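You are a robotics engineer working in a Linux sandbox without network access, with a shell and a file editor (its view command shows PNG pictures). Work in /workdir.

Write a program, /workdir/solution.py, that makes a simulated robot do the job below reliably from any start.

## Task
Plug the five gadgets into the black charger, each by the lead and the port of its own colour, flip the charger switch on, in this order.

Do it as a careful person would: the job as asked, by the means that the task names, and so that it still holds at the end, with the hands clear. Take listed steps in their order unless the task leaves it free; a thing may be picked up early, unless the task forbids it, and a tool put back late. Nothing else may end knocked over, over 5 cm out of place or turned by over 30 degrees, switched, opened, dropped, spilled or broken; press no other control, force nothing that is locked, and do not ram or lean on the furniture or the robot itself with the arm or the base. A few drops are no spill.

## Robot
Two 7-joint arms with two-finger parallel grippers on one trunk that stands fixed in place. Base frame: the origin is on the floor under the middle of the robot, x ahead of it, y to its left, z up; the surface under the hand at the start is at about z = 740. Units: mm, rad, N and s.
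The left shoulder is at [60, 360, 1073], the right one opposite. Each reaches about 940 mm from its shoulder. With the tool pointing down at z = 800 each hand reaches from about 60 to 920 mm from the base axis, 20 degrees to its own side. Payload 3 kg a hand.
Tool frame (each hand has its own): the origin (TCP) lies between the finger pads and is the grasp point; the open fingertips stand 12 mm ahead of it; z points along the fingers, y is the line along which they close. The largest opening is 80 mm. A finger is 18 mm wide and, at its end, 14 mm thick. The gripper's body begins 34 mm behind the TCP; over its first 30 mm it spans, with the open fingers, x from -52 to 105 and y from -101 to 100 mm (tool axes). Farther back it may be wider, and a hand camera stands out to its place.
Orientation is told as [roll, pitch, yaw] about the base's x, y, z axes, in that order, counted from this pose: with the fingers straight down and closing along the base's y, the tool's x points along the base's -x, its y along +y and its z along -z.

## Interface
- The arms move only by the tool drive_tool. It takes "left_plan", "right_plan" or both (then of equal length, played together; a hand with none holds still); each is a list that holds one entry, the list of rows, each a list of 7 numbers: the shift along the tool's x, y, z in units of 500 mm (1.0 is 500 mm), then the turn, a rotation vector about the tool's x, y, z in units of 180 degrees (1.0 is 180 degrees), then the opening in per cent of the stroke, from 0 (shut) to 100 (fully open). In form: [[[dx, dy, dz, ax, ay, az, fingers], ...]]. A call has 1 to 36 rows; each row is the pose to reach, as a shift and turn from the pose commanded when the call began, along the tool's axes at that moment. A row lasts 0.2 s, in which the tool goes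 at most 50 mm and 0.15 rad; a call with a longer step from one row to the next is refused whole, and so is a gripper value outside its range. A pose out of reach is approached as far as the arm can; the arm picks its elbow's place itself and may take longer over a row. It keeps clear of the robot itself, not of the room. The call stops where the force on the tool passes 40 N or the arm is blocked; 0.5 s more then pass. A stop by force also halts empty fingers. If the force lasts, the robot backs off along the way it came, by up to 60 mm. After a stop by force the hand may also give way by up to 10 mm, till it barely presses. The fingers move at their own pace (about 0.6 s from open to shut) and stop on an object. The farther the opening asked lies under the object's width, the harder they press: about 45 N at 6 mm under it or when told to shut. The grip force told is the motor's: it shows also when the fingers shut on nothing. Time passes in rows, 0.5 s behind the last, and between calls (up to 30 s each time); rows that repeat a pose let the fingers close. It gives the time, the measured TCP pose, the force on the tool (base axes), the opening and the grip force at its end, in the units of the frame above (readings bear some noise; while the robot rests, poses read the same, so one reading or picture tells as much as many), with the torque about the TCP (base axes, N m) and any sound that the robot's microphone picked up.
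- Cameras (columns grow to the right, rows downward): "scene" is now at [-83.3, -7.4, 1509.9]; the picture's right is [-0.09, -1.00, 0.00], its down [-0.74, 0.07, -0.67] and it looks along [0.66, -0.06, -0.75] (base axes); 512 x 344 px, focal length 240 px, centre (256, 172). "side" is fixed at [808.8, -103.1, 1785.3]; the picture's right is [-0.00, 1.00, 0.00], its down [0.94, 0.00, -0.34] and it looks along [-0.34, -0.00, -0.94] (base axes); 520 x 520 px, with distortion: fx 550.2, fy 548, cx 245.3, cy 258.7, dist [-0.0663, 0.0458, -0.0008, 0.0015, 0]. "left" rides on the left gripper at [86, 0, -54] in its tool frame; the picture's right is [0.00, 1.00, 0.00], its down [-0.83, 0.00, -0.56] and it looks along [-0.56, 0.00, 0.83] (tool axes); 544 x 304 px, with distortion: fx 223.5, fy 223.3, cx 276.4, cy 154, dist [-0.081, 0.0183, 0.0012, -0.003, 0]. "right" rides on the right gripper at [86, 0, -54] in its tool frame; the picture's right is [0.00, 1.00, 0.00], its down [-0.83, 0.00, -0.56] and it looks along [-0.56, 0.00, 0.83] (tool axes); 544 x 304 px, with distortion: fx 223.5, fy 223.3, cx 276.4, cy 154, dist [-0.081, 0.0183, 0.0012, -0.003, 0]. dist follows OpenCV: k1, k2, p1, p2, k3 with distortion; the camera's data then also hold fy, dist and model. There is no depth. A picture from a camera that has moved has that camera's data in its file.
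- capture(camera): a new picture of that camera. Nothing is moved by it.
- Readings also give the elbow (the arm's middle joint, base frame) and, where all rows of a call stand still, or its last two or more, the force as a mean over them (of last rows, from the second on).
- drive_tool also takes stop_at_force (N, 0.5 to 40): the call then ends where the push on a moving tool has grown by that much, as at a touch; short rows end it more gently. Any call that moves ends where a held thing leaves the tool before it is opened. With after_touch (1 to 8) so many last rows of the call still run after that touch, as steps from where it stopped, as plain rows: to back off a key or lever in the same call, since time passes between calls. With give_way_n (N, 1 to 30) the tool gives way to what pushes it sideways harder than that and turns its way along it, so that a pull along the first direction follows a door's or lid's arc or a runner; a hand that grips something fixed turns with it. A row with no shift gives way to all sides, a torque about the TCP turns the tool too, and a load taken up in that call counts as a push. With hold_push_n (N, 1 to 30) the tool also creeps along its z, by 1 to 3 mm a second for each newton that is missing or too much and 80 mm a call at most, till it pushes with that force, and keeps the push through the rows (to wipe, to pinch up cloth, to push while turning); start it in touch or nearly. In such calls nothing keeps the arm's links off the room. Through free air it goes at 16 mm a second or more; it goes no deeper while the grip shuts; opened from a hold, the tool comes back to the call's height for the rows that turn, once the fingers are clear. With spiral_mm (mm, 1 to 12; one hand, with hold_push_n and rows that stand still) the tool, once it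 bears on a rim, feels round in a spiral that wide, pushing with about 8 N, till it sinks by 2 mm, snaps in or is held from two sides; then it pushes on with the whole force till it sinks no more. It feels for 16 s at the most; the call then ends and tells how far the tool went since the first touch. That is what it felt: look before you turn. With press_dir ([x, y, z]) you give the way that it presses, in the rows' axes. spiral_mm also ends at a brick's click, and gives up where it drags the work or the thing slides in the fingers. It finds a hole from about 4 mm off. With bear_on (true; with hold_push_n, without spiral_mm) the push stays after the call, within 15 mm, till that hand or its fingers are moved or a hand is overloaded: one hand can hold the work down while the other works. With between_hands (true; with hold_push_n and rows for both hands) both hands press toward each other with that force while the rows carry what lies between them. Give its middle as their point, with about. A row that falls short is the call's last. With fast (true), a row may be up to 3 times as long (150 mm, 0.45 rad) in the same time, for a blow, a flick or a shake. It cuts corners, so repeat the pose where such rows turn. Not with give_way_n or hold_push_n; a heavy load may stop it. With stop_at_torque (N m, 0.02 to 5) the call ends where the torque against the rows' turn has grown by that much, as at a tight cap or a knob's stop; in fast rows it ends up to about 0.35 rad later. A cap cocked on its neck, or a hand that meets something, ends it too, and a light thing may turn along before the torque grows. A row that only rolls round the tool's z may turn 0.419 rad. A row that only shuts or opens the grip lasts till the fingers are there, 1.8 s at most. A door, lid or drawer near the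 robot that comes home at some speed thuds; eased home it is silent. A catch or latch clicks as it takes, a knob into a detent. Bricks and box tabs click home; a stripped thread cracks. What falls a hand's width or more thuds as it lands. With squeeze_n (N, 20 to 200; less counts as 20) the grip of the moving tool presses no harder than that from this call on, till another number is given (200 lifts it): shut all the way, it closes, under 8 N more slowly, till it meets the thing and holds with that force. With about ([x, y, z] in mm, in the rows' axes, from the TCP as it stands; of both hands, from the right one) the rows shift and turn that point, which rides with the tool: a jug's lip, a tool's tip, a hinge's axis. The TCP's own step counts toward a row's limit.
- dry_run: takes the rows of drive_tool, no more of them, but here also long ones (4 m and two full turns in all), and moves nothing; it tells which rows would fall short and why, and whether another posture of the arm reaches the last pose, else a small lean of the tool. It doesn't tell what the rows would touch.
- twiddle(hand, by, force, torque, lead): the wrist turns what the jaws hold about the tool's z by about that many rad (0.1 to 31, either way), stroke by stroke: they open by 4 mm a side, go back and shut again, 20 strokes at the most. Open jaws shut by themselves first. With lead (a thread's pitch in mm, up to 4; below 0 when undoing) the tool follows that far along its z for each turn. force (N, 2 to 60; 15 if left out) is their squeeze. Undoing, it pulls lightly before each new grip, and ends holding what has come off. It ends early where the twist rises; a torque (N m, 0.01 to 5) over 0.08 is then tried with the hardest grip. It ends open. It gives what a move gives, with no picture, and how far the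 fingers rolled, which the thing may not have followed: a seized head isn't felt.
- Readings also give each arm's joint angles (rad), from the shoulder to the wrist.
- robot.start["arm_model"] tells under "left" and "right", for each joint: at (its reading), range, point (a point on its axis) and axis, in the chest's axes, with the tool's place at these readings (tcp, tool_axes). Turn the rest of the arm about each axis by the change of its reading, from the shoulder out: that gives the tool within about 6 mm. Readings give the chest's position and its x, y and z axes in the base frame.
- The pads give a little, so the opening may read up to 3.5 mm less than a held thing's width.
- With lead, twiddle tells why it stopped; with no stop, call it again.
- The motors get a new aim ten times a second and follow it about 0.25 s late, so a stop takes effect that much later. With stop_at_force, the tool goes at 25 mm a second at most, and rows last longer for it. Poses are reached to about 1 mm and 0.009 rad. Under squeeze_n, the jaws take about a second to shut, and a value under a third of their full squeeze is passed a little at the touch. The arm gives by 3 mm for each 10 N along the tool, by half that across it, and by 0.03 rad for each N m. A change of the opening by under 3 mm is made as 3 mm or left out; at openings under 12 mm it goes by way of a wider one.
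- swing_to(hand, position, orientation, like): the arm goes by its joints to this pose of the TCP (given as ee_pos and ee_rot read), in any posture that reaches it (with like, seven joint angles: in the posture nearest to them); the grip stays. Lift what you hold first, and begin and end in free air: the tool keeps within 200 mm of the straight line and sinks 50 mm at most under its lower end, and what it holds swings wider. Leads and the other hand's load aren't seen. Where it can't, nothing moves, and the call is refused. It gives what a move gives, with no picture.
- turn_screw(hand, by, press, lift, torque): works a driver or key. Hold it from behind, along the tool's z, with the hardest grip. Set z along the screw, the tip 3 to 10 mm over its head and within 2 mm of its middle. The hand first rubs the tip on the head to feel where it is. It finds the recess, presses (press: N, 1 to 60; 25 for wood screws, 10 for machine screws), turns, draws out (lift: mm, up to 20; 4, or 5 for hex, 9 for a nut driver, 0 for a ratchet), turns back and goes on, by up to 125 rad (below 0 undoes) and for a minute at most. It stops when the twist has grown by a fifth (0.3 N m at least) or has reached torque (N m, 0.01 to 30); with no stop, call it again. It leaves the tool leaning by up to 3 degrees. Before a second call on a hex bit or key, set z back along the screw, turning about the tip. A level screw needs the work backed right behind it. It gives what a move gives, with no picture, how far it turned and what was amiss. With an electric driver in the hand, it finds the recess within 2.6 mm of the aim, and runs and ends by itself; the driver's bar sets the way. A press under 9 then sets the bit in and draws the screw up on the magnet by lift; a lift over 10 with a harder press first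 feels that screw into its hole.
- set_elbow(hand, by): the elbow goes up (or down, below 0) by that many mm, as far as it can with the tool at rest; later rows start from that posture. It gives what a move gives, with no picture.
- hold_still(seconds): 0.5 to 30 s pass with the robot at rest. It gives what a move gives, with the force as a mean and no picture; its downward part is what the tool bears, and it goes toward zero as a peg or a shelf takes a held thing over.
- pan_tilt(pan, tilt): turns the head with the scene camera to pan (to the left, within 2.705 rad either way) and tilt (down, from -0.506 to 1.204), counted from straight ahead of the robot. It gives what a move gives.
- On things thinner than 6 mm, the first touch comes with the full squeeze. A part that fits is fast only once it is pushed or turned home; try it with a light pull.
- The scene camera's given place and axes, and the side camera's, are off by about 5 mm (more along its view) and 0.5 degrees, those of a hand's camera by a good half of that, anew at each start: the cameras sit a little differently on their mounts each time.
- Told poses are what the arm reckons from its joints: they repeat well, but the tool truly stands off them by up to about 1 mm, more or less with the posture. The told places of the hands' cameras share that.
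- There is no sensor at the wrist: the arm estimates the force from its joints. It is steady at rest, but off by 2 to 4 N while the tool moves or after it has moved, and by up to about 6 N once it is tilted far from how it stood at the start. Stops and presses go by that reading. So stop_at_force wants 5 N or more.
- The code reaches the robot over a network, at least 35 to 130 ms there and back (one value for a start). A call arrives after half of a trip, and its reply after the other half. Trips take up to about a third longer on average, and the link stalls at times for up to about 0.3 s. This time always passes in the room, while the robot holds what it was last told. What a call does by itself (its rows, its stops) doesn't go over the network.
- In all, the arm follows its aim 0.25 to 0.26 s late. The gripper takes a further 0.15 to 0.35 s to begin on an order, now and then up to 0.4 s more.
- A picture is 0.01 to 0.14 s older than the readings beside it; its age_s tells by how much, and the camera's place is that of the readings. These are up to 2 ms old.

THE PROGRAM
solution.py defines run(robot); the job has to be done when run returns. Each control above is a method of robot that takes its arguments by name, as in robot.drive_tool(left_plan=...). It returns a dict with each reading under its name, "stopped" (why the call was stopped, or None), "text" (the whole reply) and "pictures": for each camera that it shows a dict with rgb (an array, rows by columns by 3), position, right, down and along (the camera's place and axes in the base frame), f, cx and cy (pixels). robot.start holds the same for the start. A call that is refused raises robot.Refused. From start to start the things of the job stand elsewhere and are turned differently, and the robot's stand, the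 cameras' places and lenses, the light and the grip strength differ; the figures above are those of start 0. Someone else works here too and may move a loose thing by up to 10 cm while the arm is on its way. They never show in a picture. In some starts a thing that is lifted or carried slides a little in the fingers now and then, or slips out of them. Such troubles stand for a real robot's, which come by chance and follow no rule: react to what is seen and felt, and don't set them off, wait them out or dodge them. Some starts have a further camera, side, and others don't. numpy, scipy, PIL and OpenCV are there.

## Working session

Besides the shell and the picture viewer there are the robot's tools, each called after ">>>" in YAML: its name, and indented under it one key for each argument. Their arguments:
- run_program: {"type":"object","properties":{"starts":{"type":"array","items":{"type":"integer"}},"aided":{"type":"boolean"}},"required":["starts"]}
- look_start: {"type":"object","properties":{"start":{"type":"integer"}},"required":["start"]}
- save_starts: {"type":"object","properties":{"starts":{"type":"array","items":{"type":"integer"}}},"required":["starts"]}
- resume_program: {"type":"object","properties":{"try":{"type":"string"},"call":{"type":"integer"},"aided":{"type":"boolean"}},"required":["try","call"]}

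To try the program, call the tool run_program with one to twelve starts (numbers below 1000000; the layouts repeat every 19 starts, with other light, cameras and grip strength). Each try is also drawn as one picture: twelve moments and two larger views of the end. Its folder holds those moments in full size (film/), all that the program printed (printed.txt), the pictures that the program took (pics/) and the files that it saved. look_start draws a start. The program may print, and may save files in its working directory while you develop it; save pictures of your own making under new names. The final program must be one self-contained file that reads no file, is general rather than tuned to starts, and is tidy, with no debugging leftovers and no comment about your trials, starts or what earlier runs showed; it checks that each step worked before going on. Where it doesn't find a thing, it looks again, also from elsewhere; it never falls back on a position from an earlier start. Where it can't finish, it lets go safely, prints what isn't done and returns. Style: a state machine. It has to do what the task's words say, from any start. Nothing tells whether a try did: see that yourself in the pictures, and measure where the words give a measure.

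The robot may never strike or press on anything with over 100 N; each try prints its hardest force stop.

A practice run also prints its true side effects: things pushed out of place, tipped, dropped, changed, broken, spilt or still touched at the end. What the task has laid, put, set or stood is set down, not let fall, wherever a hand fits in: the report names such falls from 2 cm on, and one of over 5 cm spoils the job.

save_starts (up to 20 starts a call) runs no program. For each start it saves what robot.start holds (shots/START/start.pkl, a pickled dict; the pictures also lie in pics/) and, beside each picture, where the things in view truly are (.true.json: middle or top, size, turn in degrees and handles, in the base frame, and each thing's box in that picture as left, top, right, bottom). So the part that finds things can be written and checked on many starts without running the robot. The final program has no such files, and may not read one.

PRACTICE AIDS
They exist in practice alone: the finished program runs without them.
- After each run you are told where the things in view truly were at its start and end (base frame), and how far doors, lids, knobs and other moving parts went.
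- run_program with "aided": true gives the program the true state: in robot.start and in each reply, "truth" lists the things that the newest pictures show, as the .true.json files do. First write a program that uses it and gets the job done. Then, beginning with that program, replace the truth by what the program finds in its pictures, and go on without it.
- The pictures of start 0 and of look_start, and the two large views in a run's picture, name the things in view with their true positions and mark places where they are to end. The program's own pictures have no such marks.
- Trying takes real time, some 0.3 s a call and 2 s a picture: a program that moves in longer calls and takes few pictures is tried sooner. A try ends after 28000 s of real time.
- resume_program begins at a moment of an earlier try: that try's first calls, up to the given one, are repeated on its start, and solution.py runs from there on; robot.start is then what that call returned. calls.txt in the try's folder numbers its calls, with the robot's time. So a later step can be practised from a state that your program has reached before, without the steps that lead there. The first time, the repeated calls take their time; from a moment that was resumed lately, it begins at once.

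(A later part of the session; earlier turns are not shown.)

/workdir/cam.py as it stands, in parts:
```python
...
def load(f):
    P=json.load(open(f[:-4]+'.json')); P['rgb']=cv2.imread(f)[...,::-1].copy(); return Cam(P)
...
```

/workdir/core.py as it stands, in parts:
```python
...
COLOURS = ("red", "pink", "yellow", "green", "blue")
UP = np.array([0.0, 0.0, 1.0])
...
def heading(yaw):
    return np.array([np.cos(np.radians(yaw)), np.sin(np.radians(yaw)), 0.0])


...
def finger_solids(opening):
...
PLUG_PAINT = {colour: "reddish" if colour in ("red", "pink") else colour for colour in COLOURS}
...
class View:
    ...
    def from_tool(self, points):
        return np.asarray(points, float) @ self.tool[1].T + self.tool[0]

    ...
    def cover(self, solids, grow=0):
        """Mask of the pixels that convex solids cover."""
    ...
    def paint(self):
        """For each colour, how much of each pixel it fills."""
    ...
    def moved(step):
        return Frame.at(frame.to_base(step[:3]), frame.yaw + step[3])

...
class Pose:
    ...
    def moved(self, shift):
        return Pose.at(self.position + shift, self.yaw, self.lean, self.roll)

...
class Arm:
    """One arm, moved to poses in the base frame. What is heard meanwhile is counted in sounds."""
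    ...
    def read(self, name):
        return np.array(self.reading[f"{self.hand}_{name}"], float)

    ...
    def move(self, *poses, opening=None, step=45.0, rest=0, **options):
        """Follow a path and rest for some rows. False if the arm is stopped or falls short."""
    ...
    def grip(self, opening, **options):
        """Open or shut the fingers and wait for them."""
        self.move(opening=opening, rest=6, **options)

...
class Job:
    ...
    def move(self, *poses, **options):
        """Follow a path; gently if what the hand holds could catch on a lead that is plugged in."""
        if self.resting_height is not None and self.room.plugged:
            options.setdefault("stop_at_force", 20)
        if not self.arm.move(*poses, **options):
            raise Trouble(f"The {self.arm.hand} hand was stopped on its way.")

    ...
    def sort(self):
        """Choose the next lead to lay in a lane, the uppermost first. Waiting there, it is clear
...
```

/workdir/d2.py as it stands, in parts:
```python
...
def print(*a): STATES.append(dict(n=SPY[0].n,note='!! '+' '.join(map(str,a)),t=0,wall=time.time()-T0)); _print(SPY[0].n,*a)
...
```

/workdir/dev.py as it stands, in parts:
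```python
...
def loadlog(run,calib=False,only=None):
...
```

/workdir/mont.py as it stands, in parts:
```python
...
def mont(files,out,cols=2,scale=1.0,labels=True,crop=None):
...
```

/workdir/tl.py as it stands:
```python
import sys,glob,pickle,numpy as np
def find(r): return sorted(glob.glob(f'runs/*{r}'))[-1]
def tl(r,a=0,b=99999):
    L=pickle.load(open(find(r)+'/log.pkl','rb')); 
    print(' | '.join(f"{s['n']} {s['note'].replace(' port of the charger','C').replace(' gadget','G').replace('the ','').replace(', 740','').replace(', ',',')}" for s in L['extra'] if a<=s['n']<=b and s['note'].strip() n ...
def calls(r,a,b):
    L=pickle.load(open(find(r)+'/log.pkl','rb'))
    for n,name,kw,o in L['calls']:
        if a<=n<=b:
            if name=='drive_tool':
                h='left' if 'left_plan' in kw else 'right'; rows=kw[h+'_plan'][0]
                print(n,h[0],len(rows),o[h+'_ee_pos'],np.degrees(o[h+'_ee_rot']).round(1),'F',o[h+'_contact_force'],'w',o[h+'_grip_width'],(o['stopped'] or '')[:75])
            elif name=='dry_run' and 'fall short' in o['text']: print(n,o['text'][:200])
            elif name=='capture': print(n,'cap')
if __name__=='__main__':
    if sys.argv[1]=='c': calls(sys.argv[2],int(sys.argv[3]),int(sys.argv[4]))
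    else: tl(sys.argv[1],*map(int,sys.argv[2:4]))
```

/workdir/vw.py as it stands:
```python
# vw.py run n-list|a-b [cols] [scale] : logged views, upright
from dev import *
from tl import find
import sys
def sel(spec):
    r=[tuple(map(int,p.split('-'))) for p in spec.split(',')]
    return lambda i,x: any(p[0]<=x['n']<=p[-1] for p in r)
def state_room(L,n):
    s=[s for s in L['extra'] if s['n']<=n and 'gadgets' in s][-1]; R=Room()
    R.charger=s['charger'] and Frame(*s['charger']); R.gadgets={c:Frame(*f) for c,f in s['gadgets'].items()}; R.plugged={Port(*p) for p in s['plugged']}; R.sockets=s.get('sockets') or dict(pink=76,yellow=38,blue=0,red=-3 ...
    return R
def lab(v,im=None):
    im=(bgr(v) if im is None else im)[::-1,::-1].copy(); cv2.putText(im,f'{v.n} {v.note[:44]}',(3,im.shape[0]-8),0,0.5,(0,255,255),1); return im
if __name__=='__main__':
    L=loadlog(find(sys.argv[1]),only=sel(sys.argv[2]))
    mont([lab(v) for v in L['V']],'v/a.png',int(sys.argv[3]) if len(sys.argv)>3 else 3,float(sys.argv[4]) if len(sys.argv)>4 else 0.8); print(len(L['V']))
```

View /workdir/v/a.png

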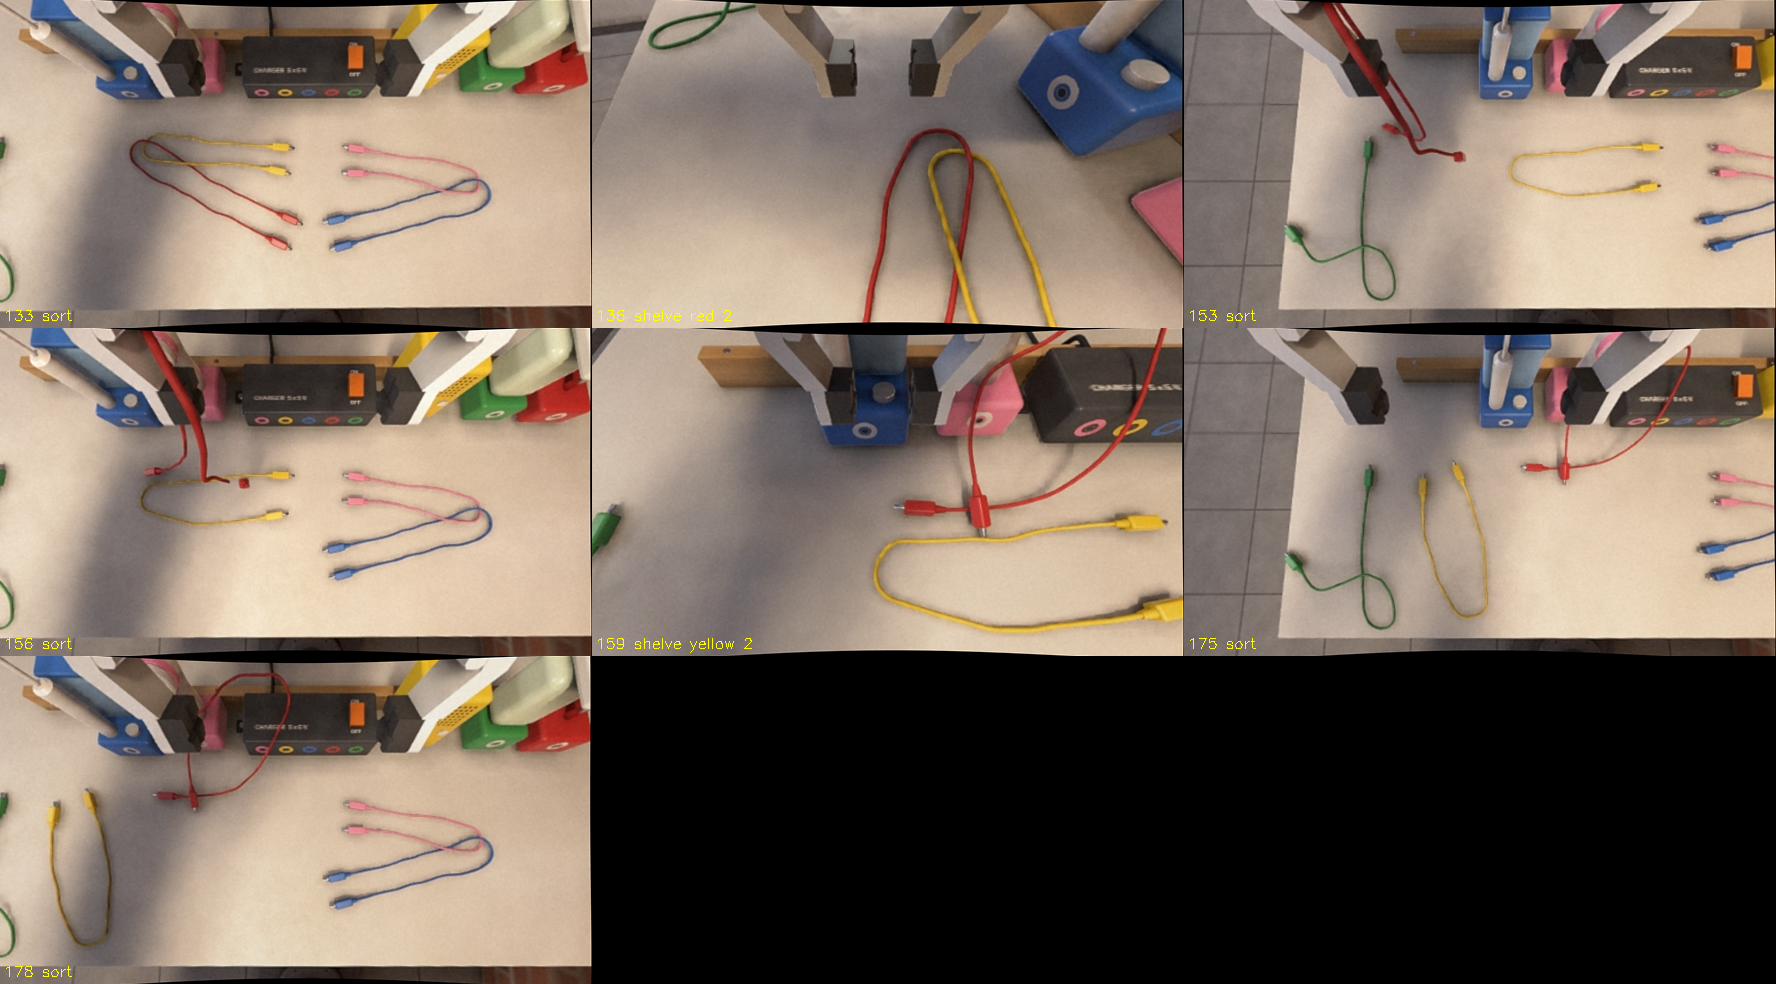

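```bash
cd /workdir && cat src/d_view.py; cat dev.py | head -70; cat hook.py d2.py
```

```text
# --------------------------------------------------------------------------- pictures

# Hue window and the saturations at which a pixel counts as none and as all of the colour.
PAINT = {
    "red": (-9, 8, 0.20, 0.55),
    "pink": (-62, -8, 0.09, 0.32),
    "yellow": (39, 85, 0.22, 0.60),
    "green": (98, 168, 0.14, 0.42),
    "blue": (208, 233, 0.26, 0.46),
    "orange": (17, 30, 0.50, 0.68),
    "reddish": (-62, 10, 0.13, 0.38),
}
# The paint by which a plug is outlined. Light and shade make parts of red and pink plugs look alike.
PLUG_PAINT = {colour: "reddish" if colour in ("red", "pink") else colour for colour in COLOURS}
# Hue window of the tint that a cord gives to the table, and its strength from close by.
TINTS = {"pink": (-55, -11, 0.32), "red": (-11, 22, 0.77), "yellow": (32, 70, 0.88),
         "green": (72, 170, 0.44), "blue": (185, 245, 0.68)}


def true_hue(hue, excess):
    """A hue from -90 to 270. Red in bluish shade takes on the hue of pink; it is told from pink by
    an excess of saturation."""
    hue = (hue + 90) % 360 - 90
    return np.where(hue < 0, np.minimum(hue + 150 * excess.clip(0), 0), hue)


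def told_place(picture):
    axes = np.column_stack([picture["right"], picture["down"], picture["along"]])
    return np.array(picture["position"], float), Rotation.from_matrix(axes).as_matrix()


class Camera:
    """Lens, colour cast and mounting of a hand camera, from a picture taken at rest."""
    MARGIN = np.array([24, 12])

    def __init__(self, picture, tool):
        origin, axes = told_place(picture)
        self.tool = (tool.position - origin) @ axes, axes.T @ tool.rotation
        lens = np.array([[picture["f"], 0, picture["cx"]],
                         [0, picture.get("fy", picture["f"]), picture["cy"]], [0, 0, 1]], float)
        ideal = lens.copy()
        ideal[:2, 2] += self.MARGIN
        size = np.array(picture["rgb"].shape[1::-1])
        self.focal, self.centre = np.diag(ideal)[:2], ideal[:2, 2]
        self.maps = cv2.initUndistortRectifyMap(
            lens, np.array(picture.get("dist", np.zeros(5)), float), None, ideal,
            tuple(map(int, size + 2 * self.MARGIN)), cv2.CV_32FC1)
        self.inside = np.all([(m > 1) & (m < n - 2) for m, n in zip(self.maps, size)], axis=0)
        self.mount = np.zeros(6)
        pixels = picture["rgb"].reshape(-1, 3).astype(np.float32)
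        top = pixels.max(axis=1)
        grey = pixels[(pixels.min(axis=1) > 0.7 * top) & (top > 60) & (top < 245)]
        self.cast = (np.median(grey / grey.mean(axis=1, keepdims=True), axis=0)
                     if len(grey) > 500 else np.ones(3, np.float32))


class View:
    """An undistorted, white-balanced picture, and where it was taken from."""

    def __init__(self, camera, picture, opening):
        self.camera, self.opening = camera, opening
        self.rgb = cv2.remap(picture["rgb"].astype(np.float32), *camera.maps,
                             cv2.INTER_CUBIC).clip(0, 255) / camera.cast
        self.told = origin, axes = told_place(picture)
        self.tool = origin + axes @ camera.tool[0], axes @ camera.tool[1]
        self.remount(camera.mount)

    def remount(self, mount):
        origin, axes = self.told
        self.origin = origin + axes @ mount[:3]
        self.axes = axes @ Rotation.from_rotvec(mount[3:], degrees=True).as_matrix()

    def from_tool(self, points):
        return np.asarray(points, float) @ self.tool[1].T + self.tool[0]

    def depth(self, points):
        return (np.asarray(points) - self.origin) @ self.axes[:, 2]

    def project(self, points):
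        local = (np.asarray(points) - self.origin) @ self.axes
        return (local[..., :2] / np.maximum(local[..., 2:], 3.0) * self.camera.focal
                + self.camera.centre)

    def hit(self, pixels, point, normal=UP):
        """Where the rays through the pixels meet a plane."""
        flat = (np.asarray(pixels, float) - self.camera.centre) / self.camera.focal
        rays = flat @ self.axes[:, :2].T + self.axes[:, 2]
        return self.origin + rays * (((point - self.origin) @ normal) / (rays @ normal))[..., None]

    def sample(self, image, points):
        """Values of a map of this view at points in space; zero outside the picture."""
        points = np.asarray(points)
        pixels = self.project(points).astype(np.float32)
        pixels[self.depth(points) < 5] = -9
        values = cv2.remap(image.astype(np.float32, copy=False),
                           pixels.reshape(-1, pixels.shape[-2], 2), None, cv2.INTER_LINEAR)
        return values.reshape(points.shape[:-1] + image.shape[2:])

    def outline(self, corners):
        return cv2.convexHull(self.project(corners).astype(np.float32))[:, 0]

    def cover(self, solids, grow=0):
        """Mask of the pixels that convex solids cover."""
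        mask = np.zeros(self.rgb.shape[:2], np.uint8)
        for corners in solids:
            if self.depth(corners).max() > 5:
                cv2.fillConvexPoly(mask, self.outline(corners).clip(-9e3, 9e3).round()
                                   .astype(np.int32), 1)
        return cv2.dilate(mask, np.ones((2 * grow + 1,) * 2, np.uint8)) > 0

    @cached_property
    def clear(self):
        """Mask of the pixels that show the room rather than the hand's own fingers."""
        fingers = [self.from_tool(corners) for corners in finger_solids(self.opening)]
        return self.camera.inside & ~self.cover(fingers, grow=1)

    @cached_property
    def paint(self):
        """For each colour, how much of each pixel it fills."""
        hue, saturation, value = cv2.split(
            cv2.cvtColor(cv2.GaussianBlur(self.rgb, (0, 0), 0.6), cv2.COLOR_RGB2HSV))
        hue, lit = true_hue(hue, saturation - 0.46), ramp(value, 18, 32)
        return {name: (ramp(hue, low - 2, low + 2) * ramp(hue, high + 2, high - 2)
                       * ramp(saturation, none, full) * lit).astype(np.float32)
                for name, (low, high, none, full) in PAINT.items()}

    @cached_property
    def any_paint(self):
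        return np.max([self.paint[colour] for colour in COLOURS], axis=0)

    def cords(self, points, shown):
        """For each colour, which points of a grid on the table its lead covers. Cords are too
        thin to show their full colour, so they are told by how they tint their surroundings."""
        light = np.log(self.sample(cv2.GaussianBlur(self.rgb, (0, 0), 0.6), points) + 8)
        mask = np.repeat(shown[..., None], 3, axis=2).astype(np.float32)
        tint = (light - light.mean(axis=2, keepdims=True)) * mask
        tint += (1 - mask) * cv2.blur(tint, (41, 41)) / (cv2.blur(mask, (41, 41)) + 1e-4)
        tint -= cv2.medianBlur((128 + 250 * tint).clip(0, 255).astype(np.uint8), 35) / 250 - 0.51
        tint = (tint * mask) @ np.array([[0.816, 0], [-0.408, 0.707], [-0.408, -0.707]])
        strength = np.linalg.norm(tint, axis=2)
        across, along = np.moveaxis(cv2.GaussianBlur(tint * strength[..., None], (0, 0), 1), 2, 0)
        hue = true_hue(np.degrees(np.arctan2(along, across)), strength - 0.42)
        sharpness, layers = 145 / self.depth(points).clip(145), {}
        for colour, (low, high, full) in TINTS.items():
            own = (strength * (hue > low) * (hue <= high)).astype(np.float32)
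            peak, least = cv2.dilate(own, np.ones((7, 7))), np.maximum(0.07, full * sharpness / 3)
            layers[colour] = ramp(own / (peak + 1e-3), 0.45, 0.7) * ramp(own / least, 0.72, 1.28)
        return layers

    def foreign(self, name):
        """Mask of the pixels on or next to a lead or gadget of another paint."""
        others = np.max([self.paint[other] for other in set(PLUG_PAINT.values()) - {name}], axis=0)
        solid = cv2.morphologyEx((others > 0.6).astype(np.uint8), cv2.MORPH_OPEN, np.ones((2, 2)))
        return (cv2.dilate(solid, np.ones((3, 3))) > 0) & (self.paint[name] < 0.7)


def strongest_rise(profiles, steps):
    """Place and steepness of the strongest rise in each row of profiles."""
    slope = np.gradient(cv2.GaussianBlur(profiles, (9, 1), 1.2), axis=1)
    rows, peak = np.arange(len(slope)), slope[:, 1:-1].argmax(axis=1) + 1
    before, top, after = (slope[rows, peak + k] for k in (-1, 0, 1))
    shift = np.clip(0.5 * (after - before) / np.maximum(2 * top - before - after, 1e-6), -1, 1)
    return steps[peak] + shift * (steps[1] - steps[0]), top


def profiles(image, pixels, normals, steps):
    """Values of a picture along lines through the pixels."""
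    at = (pixels[:, None] + normals[:, None] * steps[:, None]).astype(np.float32)
    return cv2.remap(image.astype(np.float32, copy=False), at, None, cv2.INTER_LINEAR)


def pad_edges(view):
    """Points on the edges of the dark finger pads, and the edges' normals in the picture."""
    half, (front, rear, depth, wide) = view.opening / 2, PAD
    points, along, outward = [], [], []
    for side, share in itertools.product((-1, 1), np.linspace(0.25, 0.8, 6)):
        y = side * (half + share * depth)
        points += [(wide, y, front), (-wide, y, rear),
                   (wide, side * (half + depth), rear + share * (front - rear))]
        along += [(0, 1, 0), (0, 1, 0), (0, 0, 1)]
        outward += [(0, 0, 1), (0, 0, -1), (0, side, 0)]
    pixels, along, outward = (view.project(view.from_tool(np.add(points, step)))
                              for step in (0, along, outward))
    normals = (along - pixels)[:, ::-1] * [1, -1]
    normals /= np.linalg.norm(normals, axis=1, keepdims=True)
    normals *= np.sign(np.sum(normals * (outward - pixels), axis=1))[:, None]
    return view.from_tool(points), normals


def calibrate(views):
    """Find how a hand camera truly sits from where it sees its own pads. True if it fits."""
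    shifts = np.array(list(itertools.product(range(-10, 11), range(-10, 11), range(-14, 15, 2))))
    contrast, edges = 0, []
    for view in views:
        view.remount(np.zeros(6))
        points, normals = pad_edges(view)
        grey = np.sqrt(view.rgb.mean(axis=2))
        pixels = view.project(points - (shifts @ view.axes.T)[:, None]).astype(np.float32)
        outside, inside = (cv2.remap(grey, (pixels + step * normals).astype(np.float32), None,
                                     cv2.INTER_LINEAR) for step in (2, -2))
        contrast = contrast + (outside - inside).clip(-3, 3).sum(axis=1)
        edges.append((view, points, normals, grey))
    found, steps = [], np.arange(-5, 5.1, 0.5)
    for view, points, normals, grey in edges:
        pixels = view.project(points - view.axes @ shifts[np.argmax(contrast)])
        offset, steepness = strongest_rise(profiles(grey, pixels, normals, steps), steps)
        found.append((view, points, pixels + normals * offset[:, None], normals, steepness > 0.15))

    def misfit(guess):
        errors = []
        for view, points, pixels, normals, good in found:
            view.remount(guess[:6])
            errors.append((np.sum((pixels - view.project(points)) * normals, axis=1)
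                           - guess[6])[good])
        return np.concatenate(errors)

    spread = np.array([3, 3, 4, 0.06, 0.06, 0.15, 0.5])
    fit = least_squares(lambda guess: np.r_[misfit(guess), 0.5 * guess / spread], np.zeros(7),
                        loss="soft_l1", f_scale=0.5)
    good = np.sum(np.abs(misfit(fit.x)) < 0.8) > 0.7 * len(points) * len(views)
    if good:
        views[0].camera.mount = fit.x[:6]
    for view in views:
        view.remount(view.camera.mount)
    return good


def fit_ring(view, centre, yaw, signal, search=8.0):
    """Centre of the port ring near a point of an upright face, or None if none shows there.

    The signal is a map of the view in which the ring is brighter than the face.
    """
    normal, side = heading(yaw), heading(yaw + 90)
    sight = centre - view.origin
    if sight @ normal < 0.3 * np.linalg.norm(sight) or view.depth(centre) < 20:
        return None
    inner, outer = RING
    reach = np.arange(-search - 16, search + 16.1, 0.5)
    plane = centre + reach[None, :, None] * side + reach[:, None, None] * UP
    radius = np.hypot(*np.meshgrid(*[np.arange(-16, 16.1, 0.5)] * 2))
    pattern = ramp(radius, inner - 1, inner + 1) * ramp(radius, outer + 1, outer - 1)
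    match = cv2.matchTemplate(view.sample(signal, plane), pattern.astype(np.float32),
                              cv2.TM_CCOEFF_NORMED)
    _, likeness, _, (column, row) = cv2.minMaxLoc(match)
    if likeness < 0.45:
        return None
    centre = plane[row + 32, column + 32]
    angles = np.linspace(0, 2 * np.pi, 40, endpoint=False)
    spokes = np.column_stack([np.cos(angles), np.sin(angles)])
    steps = np.arange(-2.5, 2.6, 0.25)
    for _ in range(2):
        rows, offsets, strengths = [], [], []
        for edge, sense in ((inner, 1), (outer, -1)):
            line = centre + (spokes @ [side, UP])[:, None] * (edge + steps)[:, None]
            offset, strength = strongest_rise(sense * view.sample(signal, line), steps)
            rows.append(np.column_stack([spokes, np.tile([sense > 0, sense < 0], (40, 1))]))
            offsets.append(offset)
            strengths.append(strength / max(np.percentile(strength, 70), 1e-6)
                             * (view.sample(view.clear, line).min(axis=1) > 0.5))
        rows, offsets = np.vstack(rows), np.concatenate(offsets)
        strong = np.concatenate(strengths) > 0.4
        weight = strong * 1.0
        for _ in range(5):
            shift = np.linalg.lstsq(rows * weight[:, None], offsets * weight, rcond=None)[0]
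            error = rows @ shift - offsets
            weight = strong / np.hypot(1, error / 0.3) ** 2
        centre = centre + shift[:2] @ [side, UP]
    on_circle = np.mean(strong & (np.abs(error) < 0.7))
    return centre if on_circle > 0.5 and abs(shift[3]) < 1.5 else None

import pickle,glob,numpy as np,cv2,json,time
from scipy.spatial.transform import Rotation as Rot
import core; from core import *
from mont import mont
def startcam(S,P,h):
    r,p,y=np.degrees(S[h+'_ee_rot']); return Camera(P,Pose.at(S[h+'_ee_pos'],y,-p,r))
def pngviews(run,s,h):
    S=pickle.load(open(f'shots/{s}/start.pkl','rb')); c=startcam(S,S['pictures'][h],h); out=[]
    for f in sorted(glob.glob(f'{run}/pics/*_{h}.png')):
        J=json.load(open(f[:-4]+'.json')); J['rgb']=cv2.imread(f)[...,::-1].copy(); out.append(View(c,J,80))
    return out
def bgr(v): return (v.rgb*v.camera.cast).clip(0,255).astype(np.uint8)[...,::-1].copy()
def truth(s):
    T={}
    for f in glob.glob(f'shots/{s%19}/pics/*.true.json'):
        for t in json.load(open(f))['things']: T[t['name'],tuple(t['centre'])]=t
    return list(T.values())
def loadlog(run,calib=False,only=None):
    L=pickle.load(open((run if run.startswith('runs') else glob.glob(f'runs/{run}')[0])+'/log.pkl','rb'))
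    cams={h:startcam(L['start'],L['pics'][h],h) for h in HANDS}; V=[]
    for r in L['views']:
        cams[r['hand']].mount=r['mount']
    for i,r in enumerate(L['views']):
        if only and not only(i,r): continue
        P=dict(r['pic'],rgb=cv2.imdecode(np.frombuffer(r['png'],np.uint8),1))
        v=View(cams[r['hand']],P,r['opening']); v.hand=r['hand']; v.n=r['n']; v.i=i; v.note=r['note']; V.append(v)
    if calib:
        L['ok']=[bool(calibrate([v for v in V if v.hand==h][:4])) for h in HANDS]
    L['V']=V; return L
np.set_printoptions(precision=2,suppress=True,linewidth=170)


import pickle, time
LOG = []
_look = Arm.look
def look(self):
    v = _look(self)
    P = self.robot.last_picture
    LOG.append(dict(hand=self.hand, n=self.robot.n, tool=v.tool, opening=v.opening, mount=self.camera.mount.copy(), t=self.reading['t'],
                    pic={k: x for k, x in P.items() if k != 'rgb'}, png=cv2.imencode('.png', P['rgb'])[1].tobytes(), note=NOTE[0]))
    return v
NOTE = ['']
Arm.look = look
class Spy:
    def __init__(s, r):
        s.r = r; s.n = 0; s.start = r.start; s.Refused = r.Refused; s.calls = []
    def __getattr__(s, name):
        f = getattr(s.r, name)
        def g(**kw):
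            s.n += 1
            out = f(**kw)
            if name == 'capture': s.last_picture = out['pictures'][kw['camera']]
            s.calls.append((s.n, name, kw, {k: x for k, x in out.items() if k != 'pictures'}))
            return out
        return g
def dump(spy, extra=None):
    pickle.dump(dict(views=LOG, calls=spy.calls, start={k: x for k, x in spy.start.items() if k != 'pictures'},
                     pics={h: spy.start['pictures'][h] for h in HANDS}, extra=extra), open('log.pkl', 'wb'))
#HOOK
STATES=[]
def _wrap(name):
    f=getattr(Job,name)
    def g(self,*a):
        NOTE[0]=name+' '+' '.join(x.hand if isinstance(x,Arm) else str(x) if x is None or isinstance(x,(str,Port)) else str(len(x)) if isinstance(x,list) else str([round(k) for k in (x if isinstance(x,np.ndarray) else astuple(x))]) for x in a)
        R=self.room
        STATES.append(dict(n=self.robot.n,note=NOTE[0],t=max(x.reading['t'] for x in self.arms),wall=time.time()-T0,charger=R.charger and astuple(R.charger),gadgets={c:astuple(f) for c,f in R.gadgets.items()},plugged=[astuple(p) for p in R.plugged],sockets=dict(R.sockets)))
        if STOP(self,name): return None
        return f(self,*a)
    setattr(Job,name,g)
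T0=time.time()
for _n in [n for n in 'survey recover arrange push carry identify sort shelve choose fetch tow pick lay insert inspect switch confirm reseat'.split() if hasattr(Job,n)]: _wrap(_n)
_print=print
def print(*a): STATES.append(dict(n=SPY[0].n,note='!! '+' '.join(map(str,a)),t=0,wall=time.time()-T0)); _print(SPY[0].n,*a)
SPY=[None]
def STOP(job,name): return #STOP
def run(robot):
    SPY[0]=spy=Spy(robot)
    try: Job(spy).run()
    finally: dump(spy,STATES)
```

```bash
cd /workdir && ls runs/*/log.pkl | wc -l && ls runs/*/log.pkl | sed 's/runs.//;s/_start/:/;s/.log.pkl//' | tr '\n' ' ' && cat > t74.py <<'E'
# lead colour over the fingers, in the first view after each hoist
from vw import *
import sys
out=[];ims=[]
for d in sorted(sum([glob.glob(f'runs/{r}_*') for r in sys.argv[1:]],[])):
    try: L=pickle.load(open(d+'/log.pkl','rb'))
    except Exception: continue
    S=[s for s in L['extra'] if not s['note'].startswith('!!')]
    want={}
    for a,b in zip(S,S[1:]):
        if a['note'].startswith(('shelve','fetch','tow')) and b['n']>a['n']+8:
            n=min([v['n'] for v in L['views'] if v['n']>b['n']] or [0]); want[n]=[c for c in COLOURS if c in a['note']][0]
    del L
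    L=loadlog(d,only=lambda i,x:x['n'] in want)
    for v in L['V']:
        m=v.camera.inside&v.cover([v.from_tool(c) for c in finger_solids(v.opening)])
        m=cv2.erode(m.astype(np.uint8),np.ones((7,7)))>0
        k=int(((v.paint[PLUG_PAINT[want[v.n]]]>0.6)&m).sum())
        out.append((k,d[5:],v.n,want[v.n]))
        if k>25: ims.append(lab(v))
out.sort(reverse=True); print(len(out)); print(out[:25])
mont(ims[:12],'v/a.png',4,0.7)
E
timeout 550 python t74.py 021 022 023 024
```

```text
85
009:114 009:115 009:116 009:117 009:118 009:119 009:120 009:121 009:122 009:123 010:0 010:3 010:7 012:124 012:125 012:126 012:127 012:128 012:129 012:130 012:131 012:132 014:0 014:15 014:3 014:7 014:9 015:216 016:4 016:6 016:7 016:9 017:4 017:6 017:7 017:9 018:4 018:6 018:7 018:9 019:4 019:7 019:9 020:230 020:231 020:239 020:240 020:241 021:1007 021:1008 021:1011 021:1012 021:1013 021:1015 021:1021 021:1022 021:1024 022:1028 022:1029 022:1033 022:1035 022:1036 022:1039 022:1040 022:1042 022:1043 022:1044 023:1037 023:1038 023:1045 023:1046 023:1047 023:1048 024:1049 024:1050 024:1051 024:1052 024:1053 024:1054 024:1055 024:1056 024:1057 024:1058 024:1059 024:1060 303
[(1189, '024_start1051', 153, 'red'), (784, '021_start1021', 388, 'blue'), (705, '021_start1024', 1301, 'red'), (677, '022_start1035', 227, 'red'), (672, '021_start1024', 277, 'blue'), (641, '022_start1044', 304, 'blue'), (611, '021_start1008', 291, 'blue'), (594, '024_start1059', 237, 'red'), (549, '022_start1040', 196, 'red'), (95, '022_start1028', 513, 'yellow'), (69, '022_start1044', 653, 'yellow'), (68, '024_start1055', 640, 'yellow'), (59, '024_start1050', 608, 'yellow'), (46, '024_start1059', 781, 'yellow'), (41, '024_start1052', 207, 'red'), (36, '022_start1029', 184, 'red'), (32, '024_start1052', 458, 'red'),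 (21, '024_start1054', 573, 'yellow'), (20, '024_start1058', 289, 'pink'), (20, '021_start1024', 296, 'pink'), (19, '023_start1046', 342, 'pink'), (19, '021_start1015', 134, 'red'), (18, '024_start1054', 596, 'yellow'), (16, '024_start1060', 762, 'red'), (16, '021_start1008', 163, 'red')]
```

View /workdir/v/a.png

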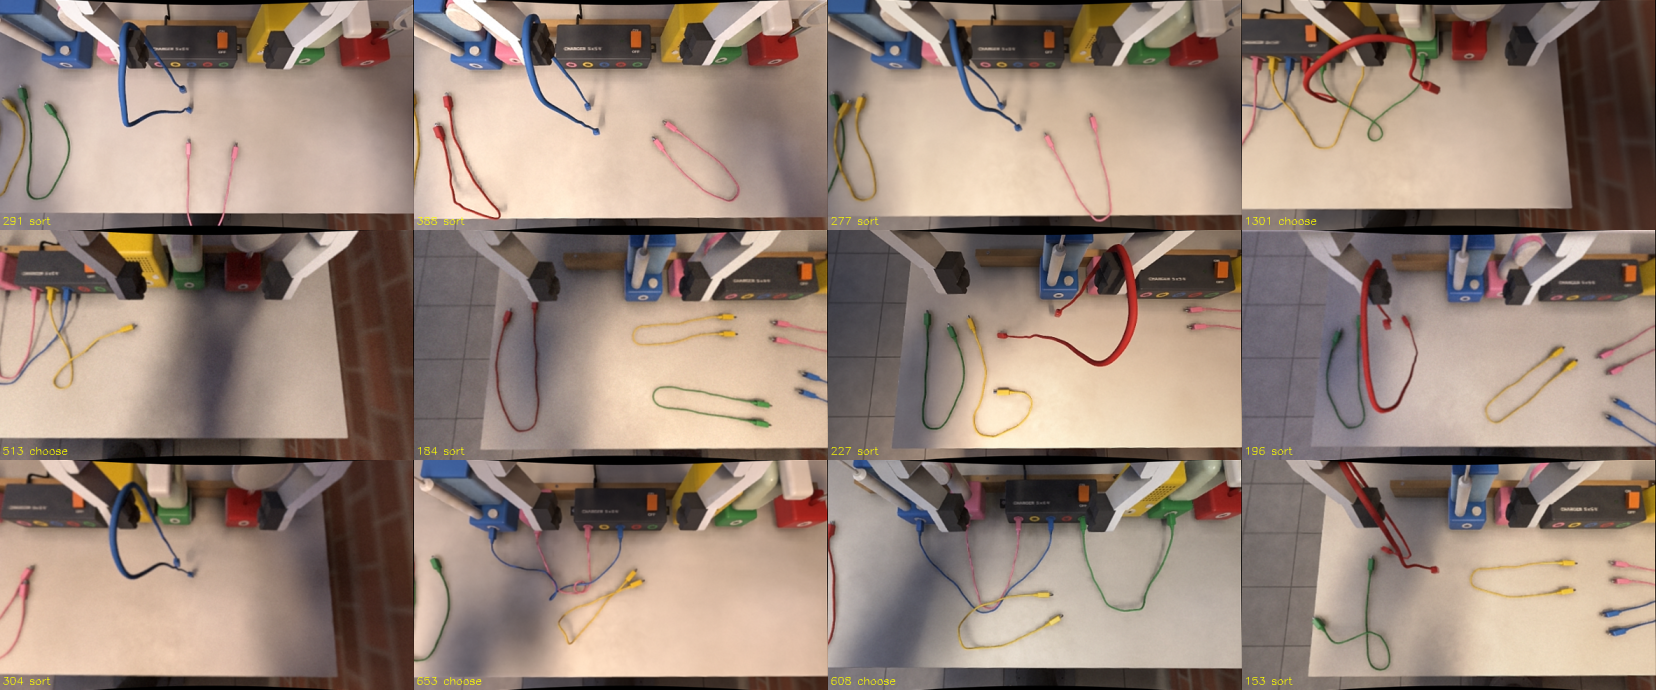

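```bash
cd /workdir && cat > x1.py <<'E'

def run(robot):
    arm = Arm(robot, "left", Counter()); arm.opening = 0
    ims = []
    def snap(t):
        im = robot.capture(camera="left")["pictures"]["left"]["rgb"][::-1, ::-1, ::-1].copy()
        cv2.putText(im, t, (5, 295), 0, 0.6, (0, 255, 255), 1); ims.append(im)
    snap("held")
    arm.grip(24); snap("24")
    arm.grip(80); snap("80")
    arm.move(arm.aim.moved(45 * UP), step=15); snap("up45")
    arm.move(arm.aim.moved(45 * UP), step=15); snap("up90")
    arm.move(arm.aim.moved(45 * UP), step=15); snap("up135")
    cv2.imwrite("x.png", np.vstack([np.hstack(ims[:3]), np.hstack(ims[3:])]))
E
cat core.py x1.py > solution.py; sed -n 146,152p runs/024_start1051/calls.txt | cut -c1-120
```

```text
146 204.8 s drive_tool
147 209.7 s drive_tool
148 213.6 s drive_tool
149 216.2 s drive_tool
150 217.3 s drive_tool
151 217.4 s dry_run
152 221.8 s drive_tool
```

>>> resume_program:
  try: "024_start1051"
  call: 148

```text
start 1051: the program crashed; ended at 214 s after 0 calls; force stops 0; side effects: charge red lead is still touched; picture: runs/025_start1051/film.png
truly, at the start (base frame, mm): green lead middle [429.0, 340.0, 740.0]; green plug middle [472.0, 209.0, 746.0], turned -133.0 degrees; green plug middle [509.0, 228.0, 746.0], turned -153.0 degrees; red lead middle [614.0, 235.0, 743.0]; red plug middle [522.0, 99.0, 746.0], turned 142.0 degrees; red plug middle [560.0, 82.0, 746.0], turned -176.0 degrees; yellow lead middle [671.0, 230.0, 743.0]; yellow plug middle [637.0, 102.0, 746.0], turned -27.0 degrees; yellow plug middle [677.0, 96.0, 746.0], turned 33.0 degrees; blue lead middle [573.0, -141.0, 743.0]; blue plug middle [517.0, -3.0, 746.0], turned -163.0 degrees; blue plug middle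 [558.0, 7.0, 746.0], turned -168.0 degrees; pink lead middle [634.0, -149.0, 743.0]; pink plug middle [633.0, -28.0, 746.0], turned 14.0 degrees; pink plug middle [674.0, -31.0, 746.0], turned -28.0 degrees; charger switch middle [807.0, -20.0, 797.0], turned to -9.0 degrees (shut -9.0, open 9.0)
truly, at the end (base frame, mm): green lead middle [517.0, 570.0, 749.0]; green plug middle [674.0, 569.0, 746.0], turned -39.0 degrees; green plug middle [537.0, 679.0, 749.0], turned -39.0 degrees; red lead middle [492.0, 497.0, 748.0]; red plug middle [530.0, 473.0, 749.0], turned 133.0 degrees; red plug middle [689.0, 556.0, 747.0], turned 102.0 degrees; yellow lead middle [637.0, 232.0, 742.0]; yellow plug middle [610.0, 106.0, 746.0], turned -98.0 degrees; yellow plug middle [677.0, 96.0, 746.0], turned 146.0 degrees; blue lead middle [573.0, -141.0, 743.0]; blue plug middle [517.0, -3.0, 746.0], turned -163.0 degrees; blue plug middle [558.0, 7.0, 746.0], turned -168.0 degrees; pink lead middle [634.0, -149.0, 743.0]; pink plug middle [633.0, -28.0, 746.0], turned 14.0 degrees; pink plug middle [674.0, -31.0, 746.0], turned -28.0 degrees; charger switch middle [807.0, -20.0, 797.0], turned to -9.0 degrees (shut -9.0, open 9.0)
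truly, parts that move: charger switch turns from -9 (shut) to 9 (open) degrees: -9 at the start, -9 to -9 on the way, -9 at the end
Traceback (most recent call last):
  File "solution.py", line 2199, in run
    arm = Arm(robot, "left", Counter()); arm.opening = 0
  File "solution.py", line 693, in __init__
    self.camera = Camera(robot.start["pictures"][hand], self.aim)
                         ~~~~~~~~~~~~~~~~~~~~~~~^^^^^^
KeyError: 'left'
```

```bash
cd /workdir && python - <<'E'
s=open('x1.py').read()
s=s.replace('    arm = Arm(','    robot.start["pictures"] = robot.capture(camera="left")["pictures"]\n    arm = Arm(')
open('x1.py','w').write(s)
E
cat core.py x1.py > solution.py
```

```text
(no output)
```

>>> resume_program:
  try: "024_start1051"
  call: 148

```text
start 1051: the program ran to its end; ended at 223 s after 12 calls; force stops 0; side effects: charge red lead is still touched; picture: runs/026_start1051/film.png
truly, at the start (base frame, mm): green lead middle [429.0, 340.0, 740.0]; green plug middle [472.0, 209.0, 746.0], turned -133.0 degrees; green plug middle [509.0, 228.0, 746.0], turned -153.0 degrees; red lead middle [614.0, 235.0, 743.0]; red plug middle [522.0, 99.0, 746.0], turned 142.0 degrees; red plug middle [560.0, 82.0, 746.0], turned -176.0 degrees; yellow lead middle [671.0, 230.0, 743.0]; yellow plug middle [637.0, 102.0, 746.0], turned -27.0 degrees; yellow plug middle [677.0, 96.0, 746.0], turned 33.0 degrees; blue lead middle [573.0, -141.0, 743.0]; blue plug middle [517.0, -3.0, 746.0], turned -163.0 degrees; blue plug middle [558.0, 7.0, 746.0], turned -168.0 degrees; pink lead middle [634.0, -149.0, 743.0]; pink plug middle [633.0, -28.0, 746.0], turned 14.0 degrees; pink plug middle [674.0, -31.0, 746.0], turned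 -28.0 degrees; charger switch middle [807.0, -20.0, 797.0], turned to -9.0 degrees (shut -9.0, open 9.0)
truly, at the end (base frame, mm): green lead middle [517.0, 570.0, 749.0]; green plug middle [674.0, 569.0, 746.0], turned -13.0 degrees; green plug middle [537.0, 679.0, 749.0], turned -39.0 degrees; red lead middle [486.0, 511.0, 819.0]; red plug middle [537.0, 473.0, 754.0], turned -11.0 degrees; red plug middle [680.0, 554.0, 746.0], turned 99.0 degrees; yellow lead middle [637.0, 232.0, 742.0]; yellow plug middle [610.0, 106.0, 746.0], turned -98.0 degrees; yellow plug middle [677.0, 96.0, 746.0], turned 146.0 degrees; blue lead middle [573.0, -141.0, 743.0]; blue plug middle [517.0, -3.0, 746.0], turned -163.0 degrees; blue plug middle [558.0, 7.0, 746.0], turned -168.0 degrees; pink lead middle [634.0, -149.0, 743.0]; pink plug middle [633.0, -28.0, 746.0], turned 14.0 degrees; pink plug middle [674.0, -31.0, 746.0], turned -28.0 degrees; charger switch middle [807.0, -20.0, 797.0], turned to -9.0 degrees (shut -9.0, open 9.0)
truly, parts that move: charger switch turns from -9 (shut) to 9 (open) degrees: -9 at the start, -9 to -9 on the way, -9 at the end
```

View /workdir/runs/026_start1051/x.png

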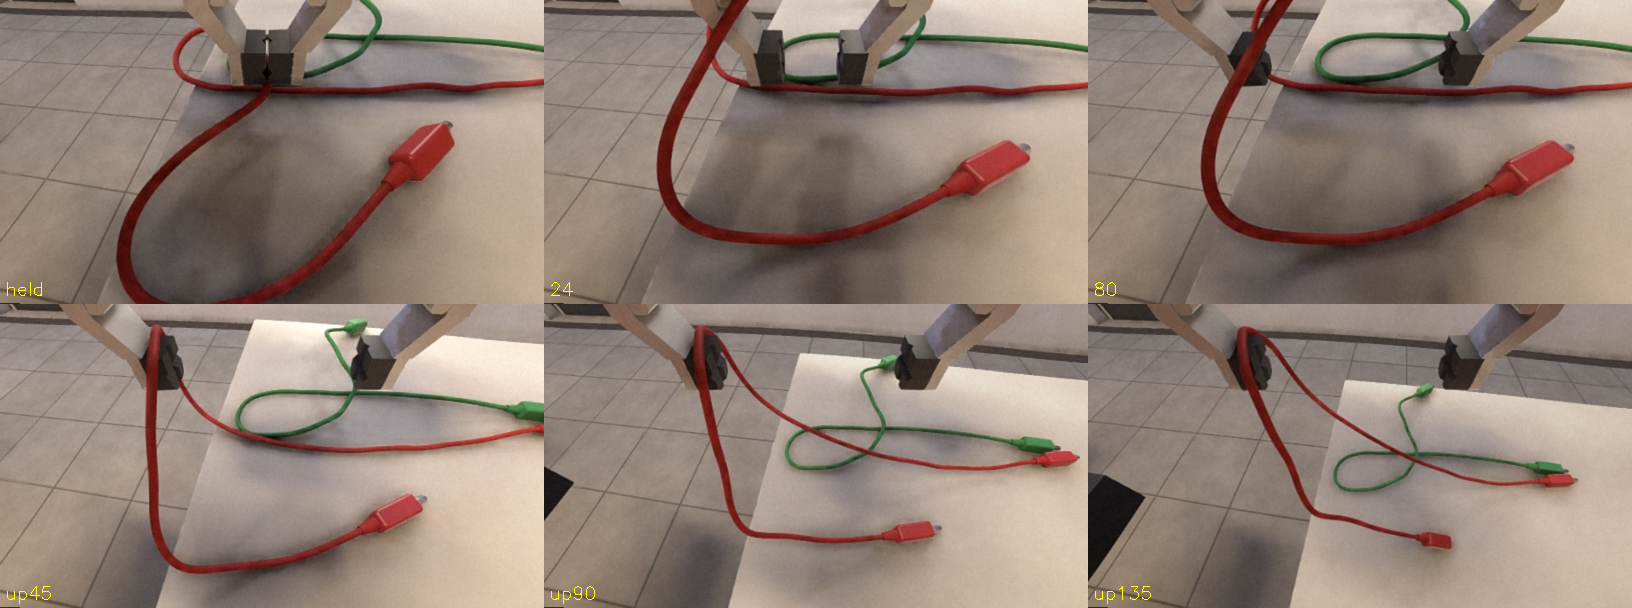

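```bash
cd /workdir && cat > x1.py <<'E'

def run(robot):
    robot.start["pictures"] = robot.capture(camera="left")["pictures"]
    arm = Arm(robot, "left", Counter()); arm.opening = 0
    ims = []
    def snap(t):
        im = robot.capture(camera="left")["pictures"]["left"]["rgb"][::-1, ::-1, ::-1].copy()
        cv2.putText(im, t, (5, 295), 0, 0.6, (0, 255, 255), 1); ims.append(im)
    out = heading(arm.aim.yaw + 90)
    arm.grip(80)
    arm.move(arm.aim.moved(45 * UP), step=15); snap("up45")
    arm.move(arm.aim.moved(-45 * UP), step=15); snap("down")
    for k in range(3):
        arm.move(arm.aim.moved(20 * out), step=15); snap("out")
    arm.move(arm.aim.moved(45 * UP), step=15); snap("up45")
    cv2.imwrite("x.png", np.vstack([np.hstack(ims[:3]), np.hstack(ims[3:])]))
E
cat core.py x1.py > solution.py
```

```text
(no output)
```

>>> resume_program:
  try: "024_start1051"
  call: 148

```text
start 1051: the program ran to its end; ended at 223 s after 14 calls; force stops 0; side effects: none; picture: runs/027_start1051/film.png
truly, at the start (base frame, mm): green lead middle [429.0, 340.0, 740.0]; green plug middle [472.0, 209.0, 746.0], turned -133.0 degrees; green plug middle [509.0, 228.0, 746.0], turned -153.0 degrees; red lead middle [614.0, 235.0, 743.0]; red plug middle [522.0, 99.0, 746.0], turned 142.0 degrees; red plug middle [560.0, 82.0, 746.0], turned -176.0 degrees; yellow lead middle [671.0, 230.0, 743.0]; yellow plug middle [637.0, 102.0, 746.0], turned -27.0 degrees; yellow plug middle [677.0, 96.0, 746.0], turned 33.0 degrees; blue lead middle [573.0, -141.0, 743.0]; blue plug middle [517.0, -3.0, 746.0], turned -163.0 degrees; blue plug middle [558.0, 7.0, 746.0], turned -168.0 degrees; pink lead middle [634.0, -149.0, 743.0]; pink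 plug middle [633.0, -28.0, 746.0], turned 14.0 degrees; pink plug middle [674.0, -31.0, 746.0], turned -28.0 degrees; charger switch middle [807.0, -20.0, 797.0], turned to -9.0 degrees (shut -9.0, open 9.0)
truly, at the end (base frame, mm): green lead middle [517.0, 570.0, 749.0]; green plug middle [674.0, 569.0, 746.0], turned -13.0 degrees; red lead middle [479.0, 491.0, 757.0]; red plug middle [542.0, 467.0, 746.0], turned 121.0 degrees; red plug middle [685.0, 554.0, 746.0], turned 103.0 degrees; yellow lead middle [637.0, 232.0, 742.0]; yellow plug middle [610.0, 106.0, 746.0], turned -98.0 degrees; yellow plug middle [677.0, 96.0, 746.0], turned 146.0 degrees; blue lead middle [573.0, -141.0, 743.0]; blue plug middle [517.0, -3.0, 746.0], turned -163.0 degrees; blue plug middle [558.0, 7.0, 746.0], turned -168.0 degrees; pink lead middle [634.0, -149.0, 743.0]; pink plug middle [633.0, -28.0, 746.0], turned 14.0 degrees; pink plug middle [674.0, -31.0, 746.0], turned -28.0 degrees; charger switch middle [807.0, -20.0, 797.0], turned to -9.0 degrees (shut -9.0, open 9.0); lit mirror middle [810.0, -355.0, 836.0], turned -90.0 degrees
truly, parts that move: charger switch turns from -9 (shut) to 9 (open) degrees: -9 at the start, -9 to -9 on the way, -9 at the end
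```

View /workdir/runs/027_start1051/x.png

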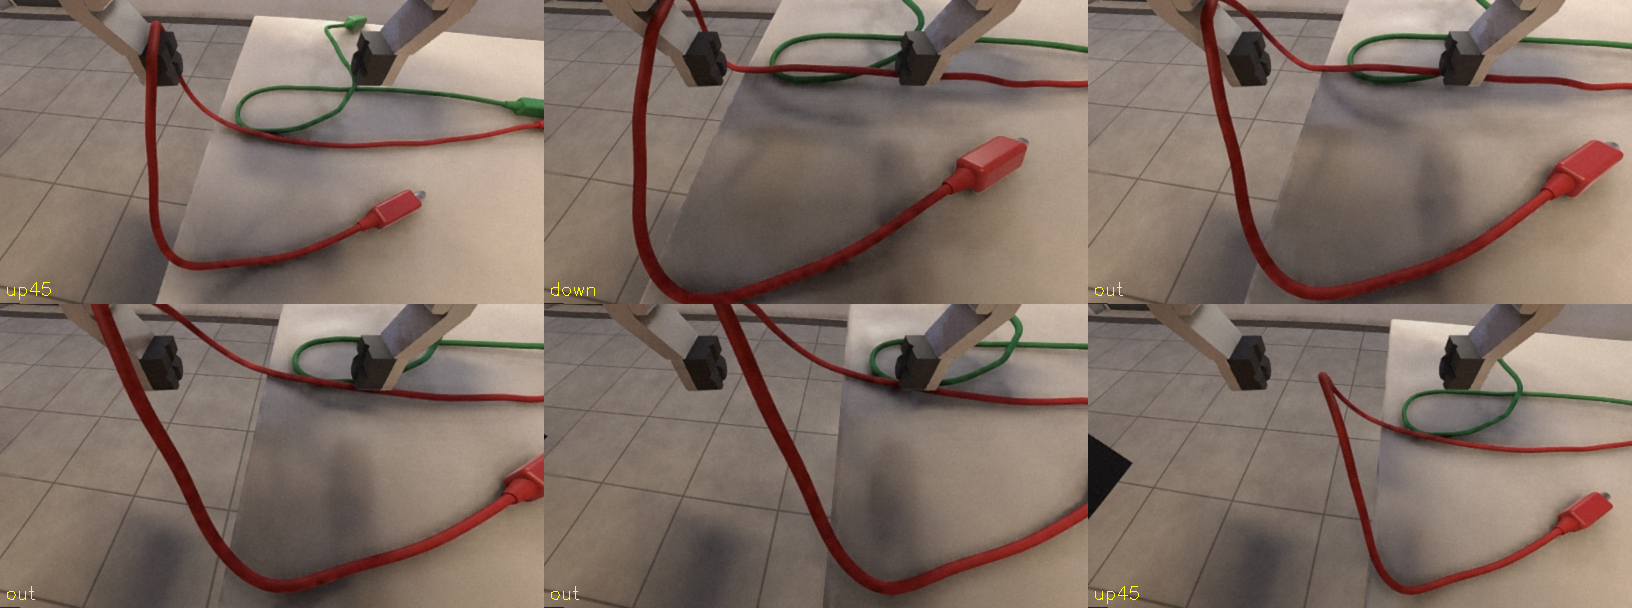

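```bash
cd /workdir && cat > t75.py <<'E'
import sys,glob,pickle
for d in sorted(sum([glob.glob(f'runs/{r}_*') for r in sys.argv[1:]],[])):
    try: L=pickle.load(open(d+'/log.pkl','rb'))
    except Exception: continue
    S=L['extra']; o=[]; first=min([s['n'] for s in S if s['note'].startswith('insert')] or [1e9])
    for a,b in zip(S,S[1:]):
        w=a['note'].split()
        if w and w[0] in('shelve','fetch'):
            k=b['n']-a['n']; c=w[1][0] if w[0]=='shelve' else 'F'+w[1][0]
            o.append(c.upper() if k>11 and not b['note'].startswith('!!') else f"{c}{'!' if b['note'].startswith('!!') else '-' if k==0 else '~'}{a['n']}/{w[2]}")
    print(d[5:8],d[14:],' '.join(o))
E
python t75.py 022 023 024
```

```text
022 1028 R G Y P B
022 1029 R Y G P
022 1033 G Y R P B P
022 1035 G y-162/2 Y R r-230/2 R R B P
022 1036 R Y G P B
022 1039 R G Y P
022 1040 G R Y r~221/2 R B P
022 1042 R Y G B P B
022 1043 R G Y P
022 1044 R G Y P b~230/2 b-256/2 B p~307/2 b-334/2 b~348/2 P b~396/2
023 1037 Y G R P B
023 1038 Y G R B P
023 1045 G R Y P B
023 1046 R G Y B p-237/0 B p-281/0 p-301/0 p-323/0 p-345/0 p-371/0
023 1047 G R Y r-223/2 R B P
023 1048 R G Y P
024 1049 R g-178/2 y!204/2 Y g-301/2 y-327/2 G Y P B FY FY FG FR
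024 1050 R Y G P B FG FY FR
024 1051 G R Y r-178/2 r-201/2 R P b-278/1 b-302/2 b-327/2 P b-375/2 b-399/2 b-429/2 FY FR FG
024 1052 G Y R P B FR FY FG
024 1053 R G Y b-211/2 p-234/2 B b-280/2 b-303/2 B P FY FG FR FR FR
024 1054 G R y-249/2 y-272/2 Y P B FY FR FG
024 1055 G Y Y R P B FR FY FG FG
024 1056 Y G R P B FR FG FY
024 1057 Y R G B P FG FR FY
024 1058 R Y g-215/2 G P FG FG FG FY FY FY FR
024 1059 R Y G R r-240/2 r~252/2 R B P FR FG FY
024 1060 R G Y P b!262/2 FY FG FG FR
```

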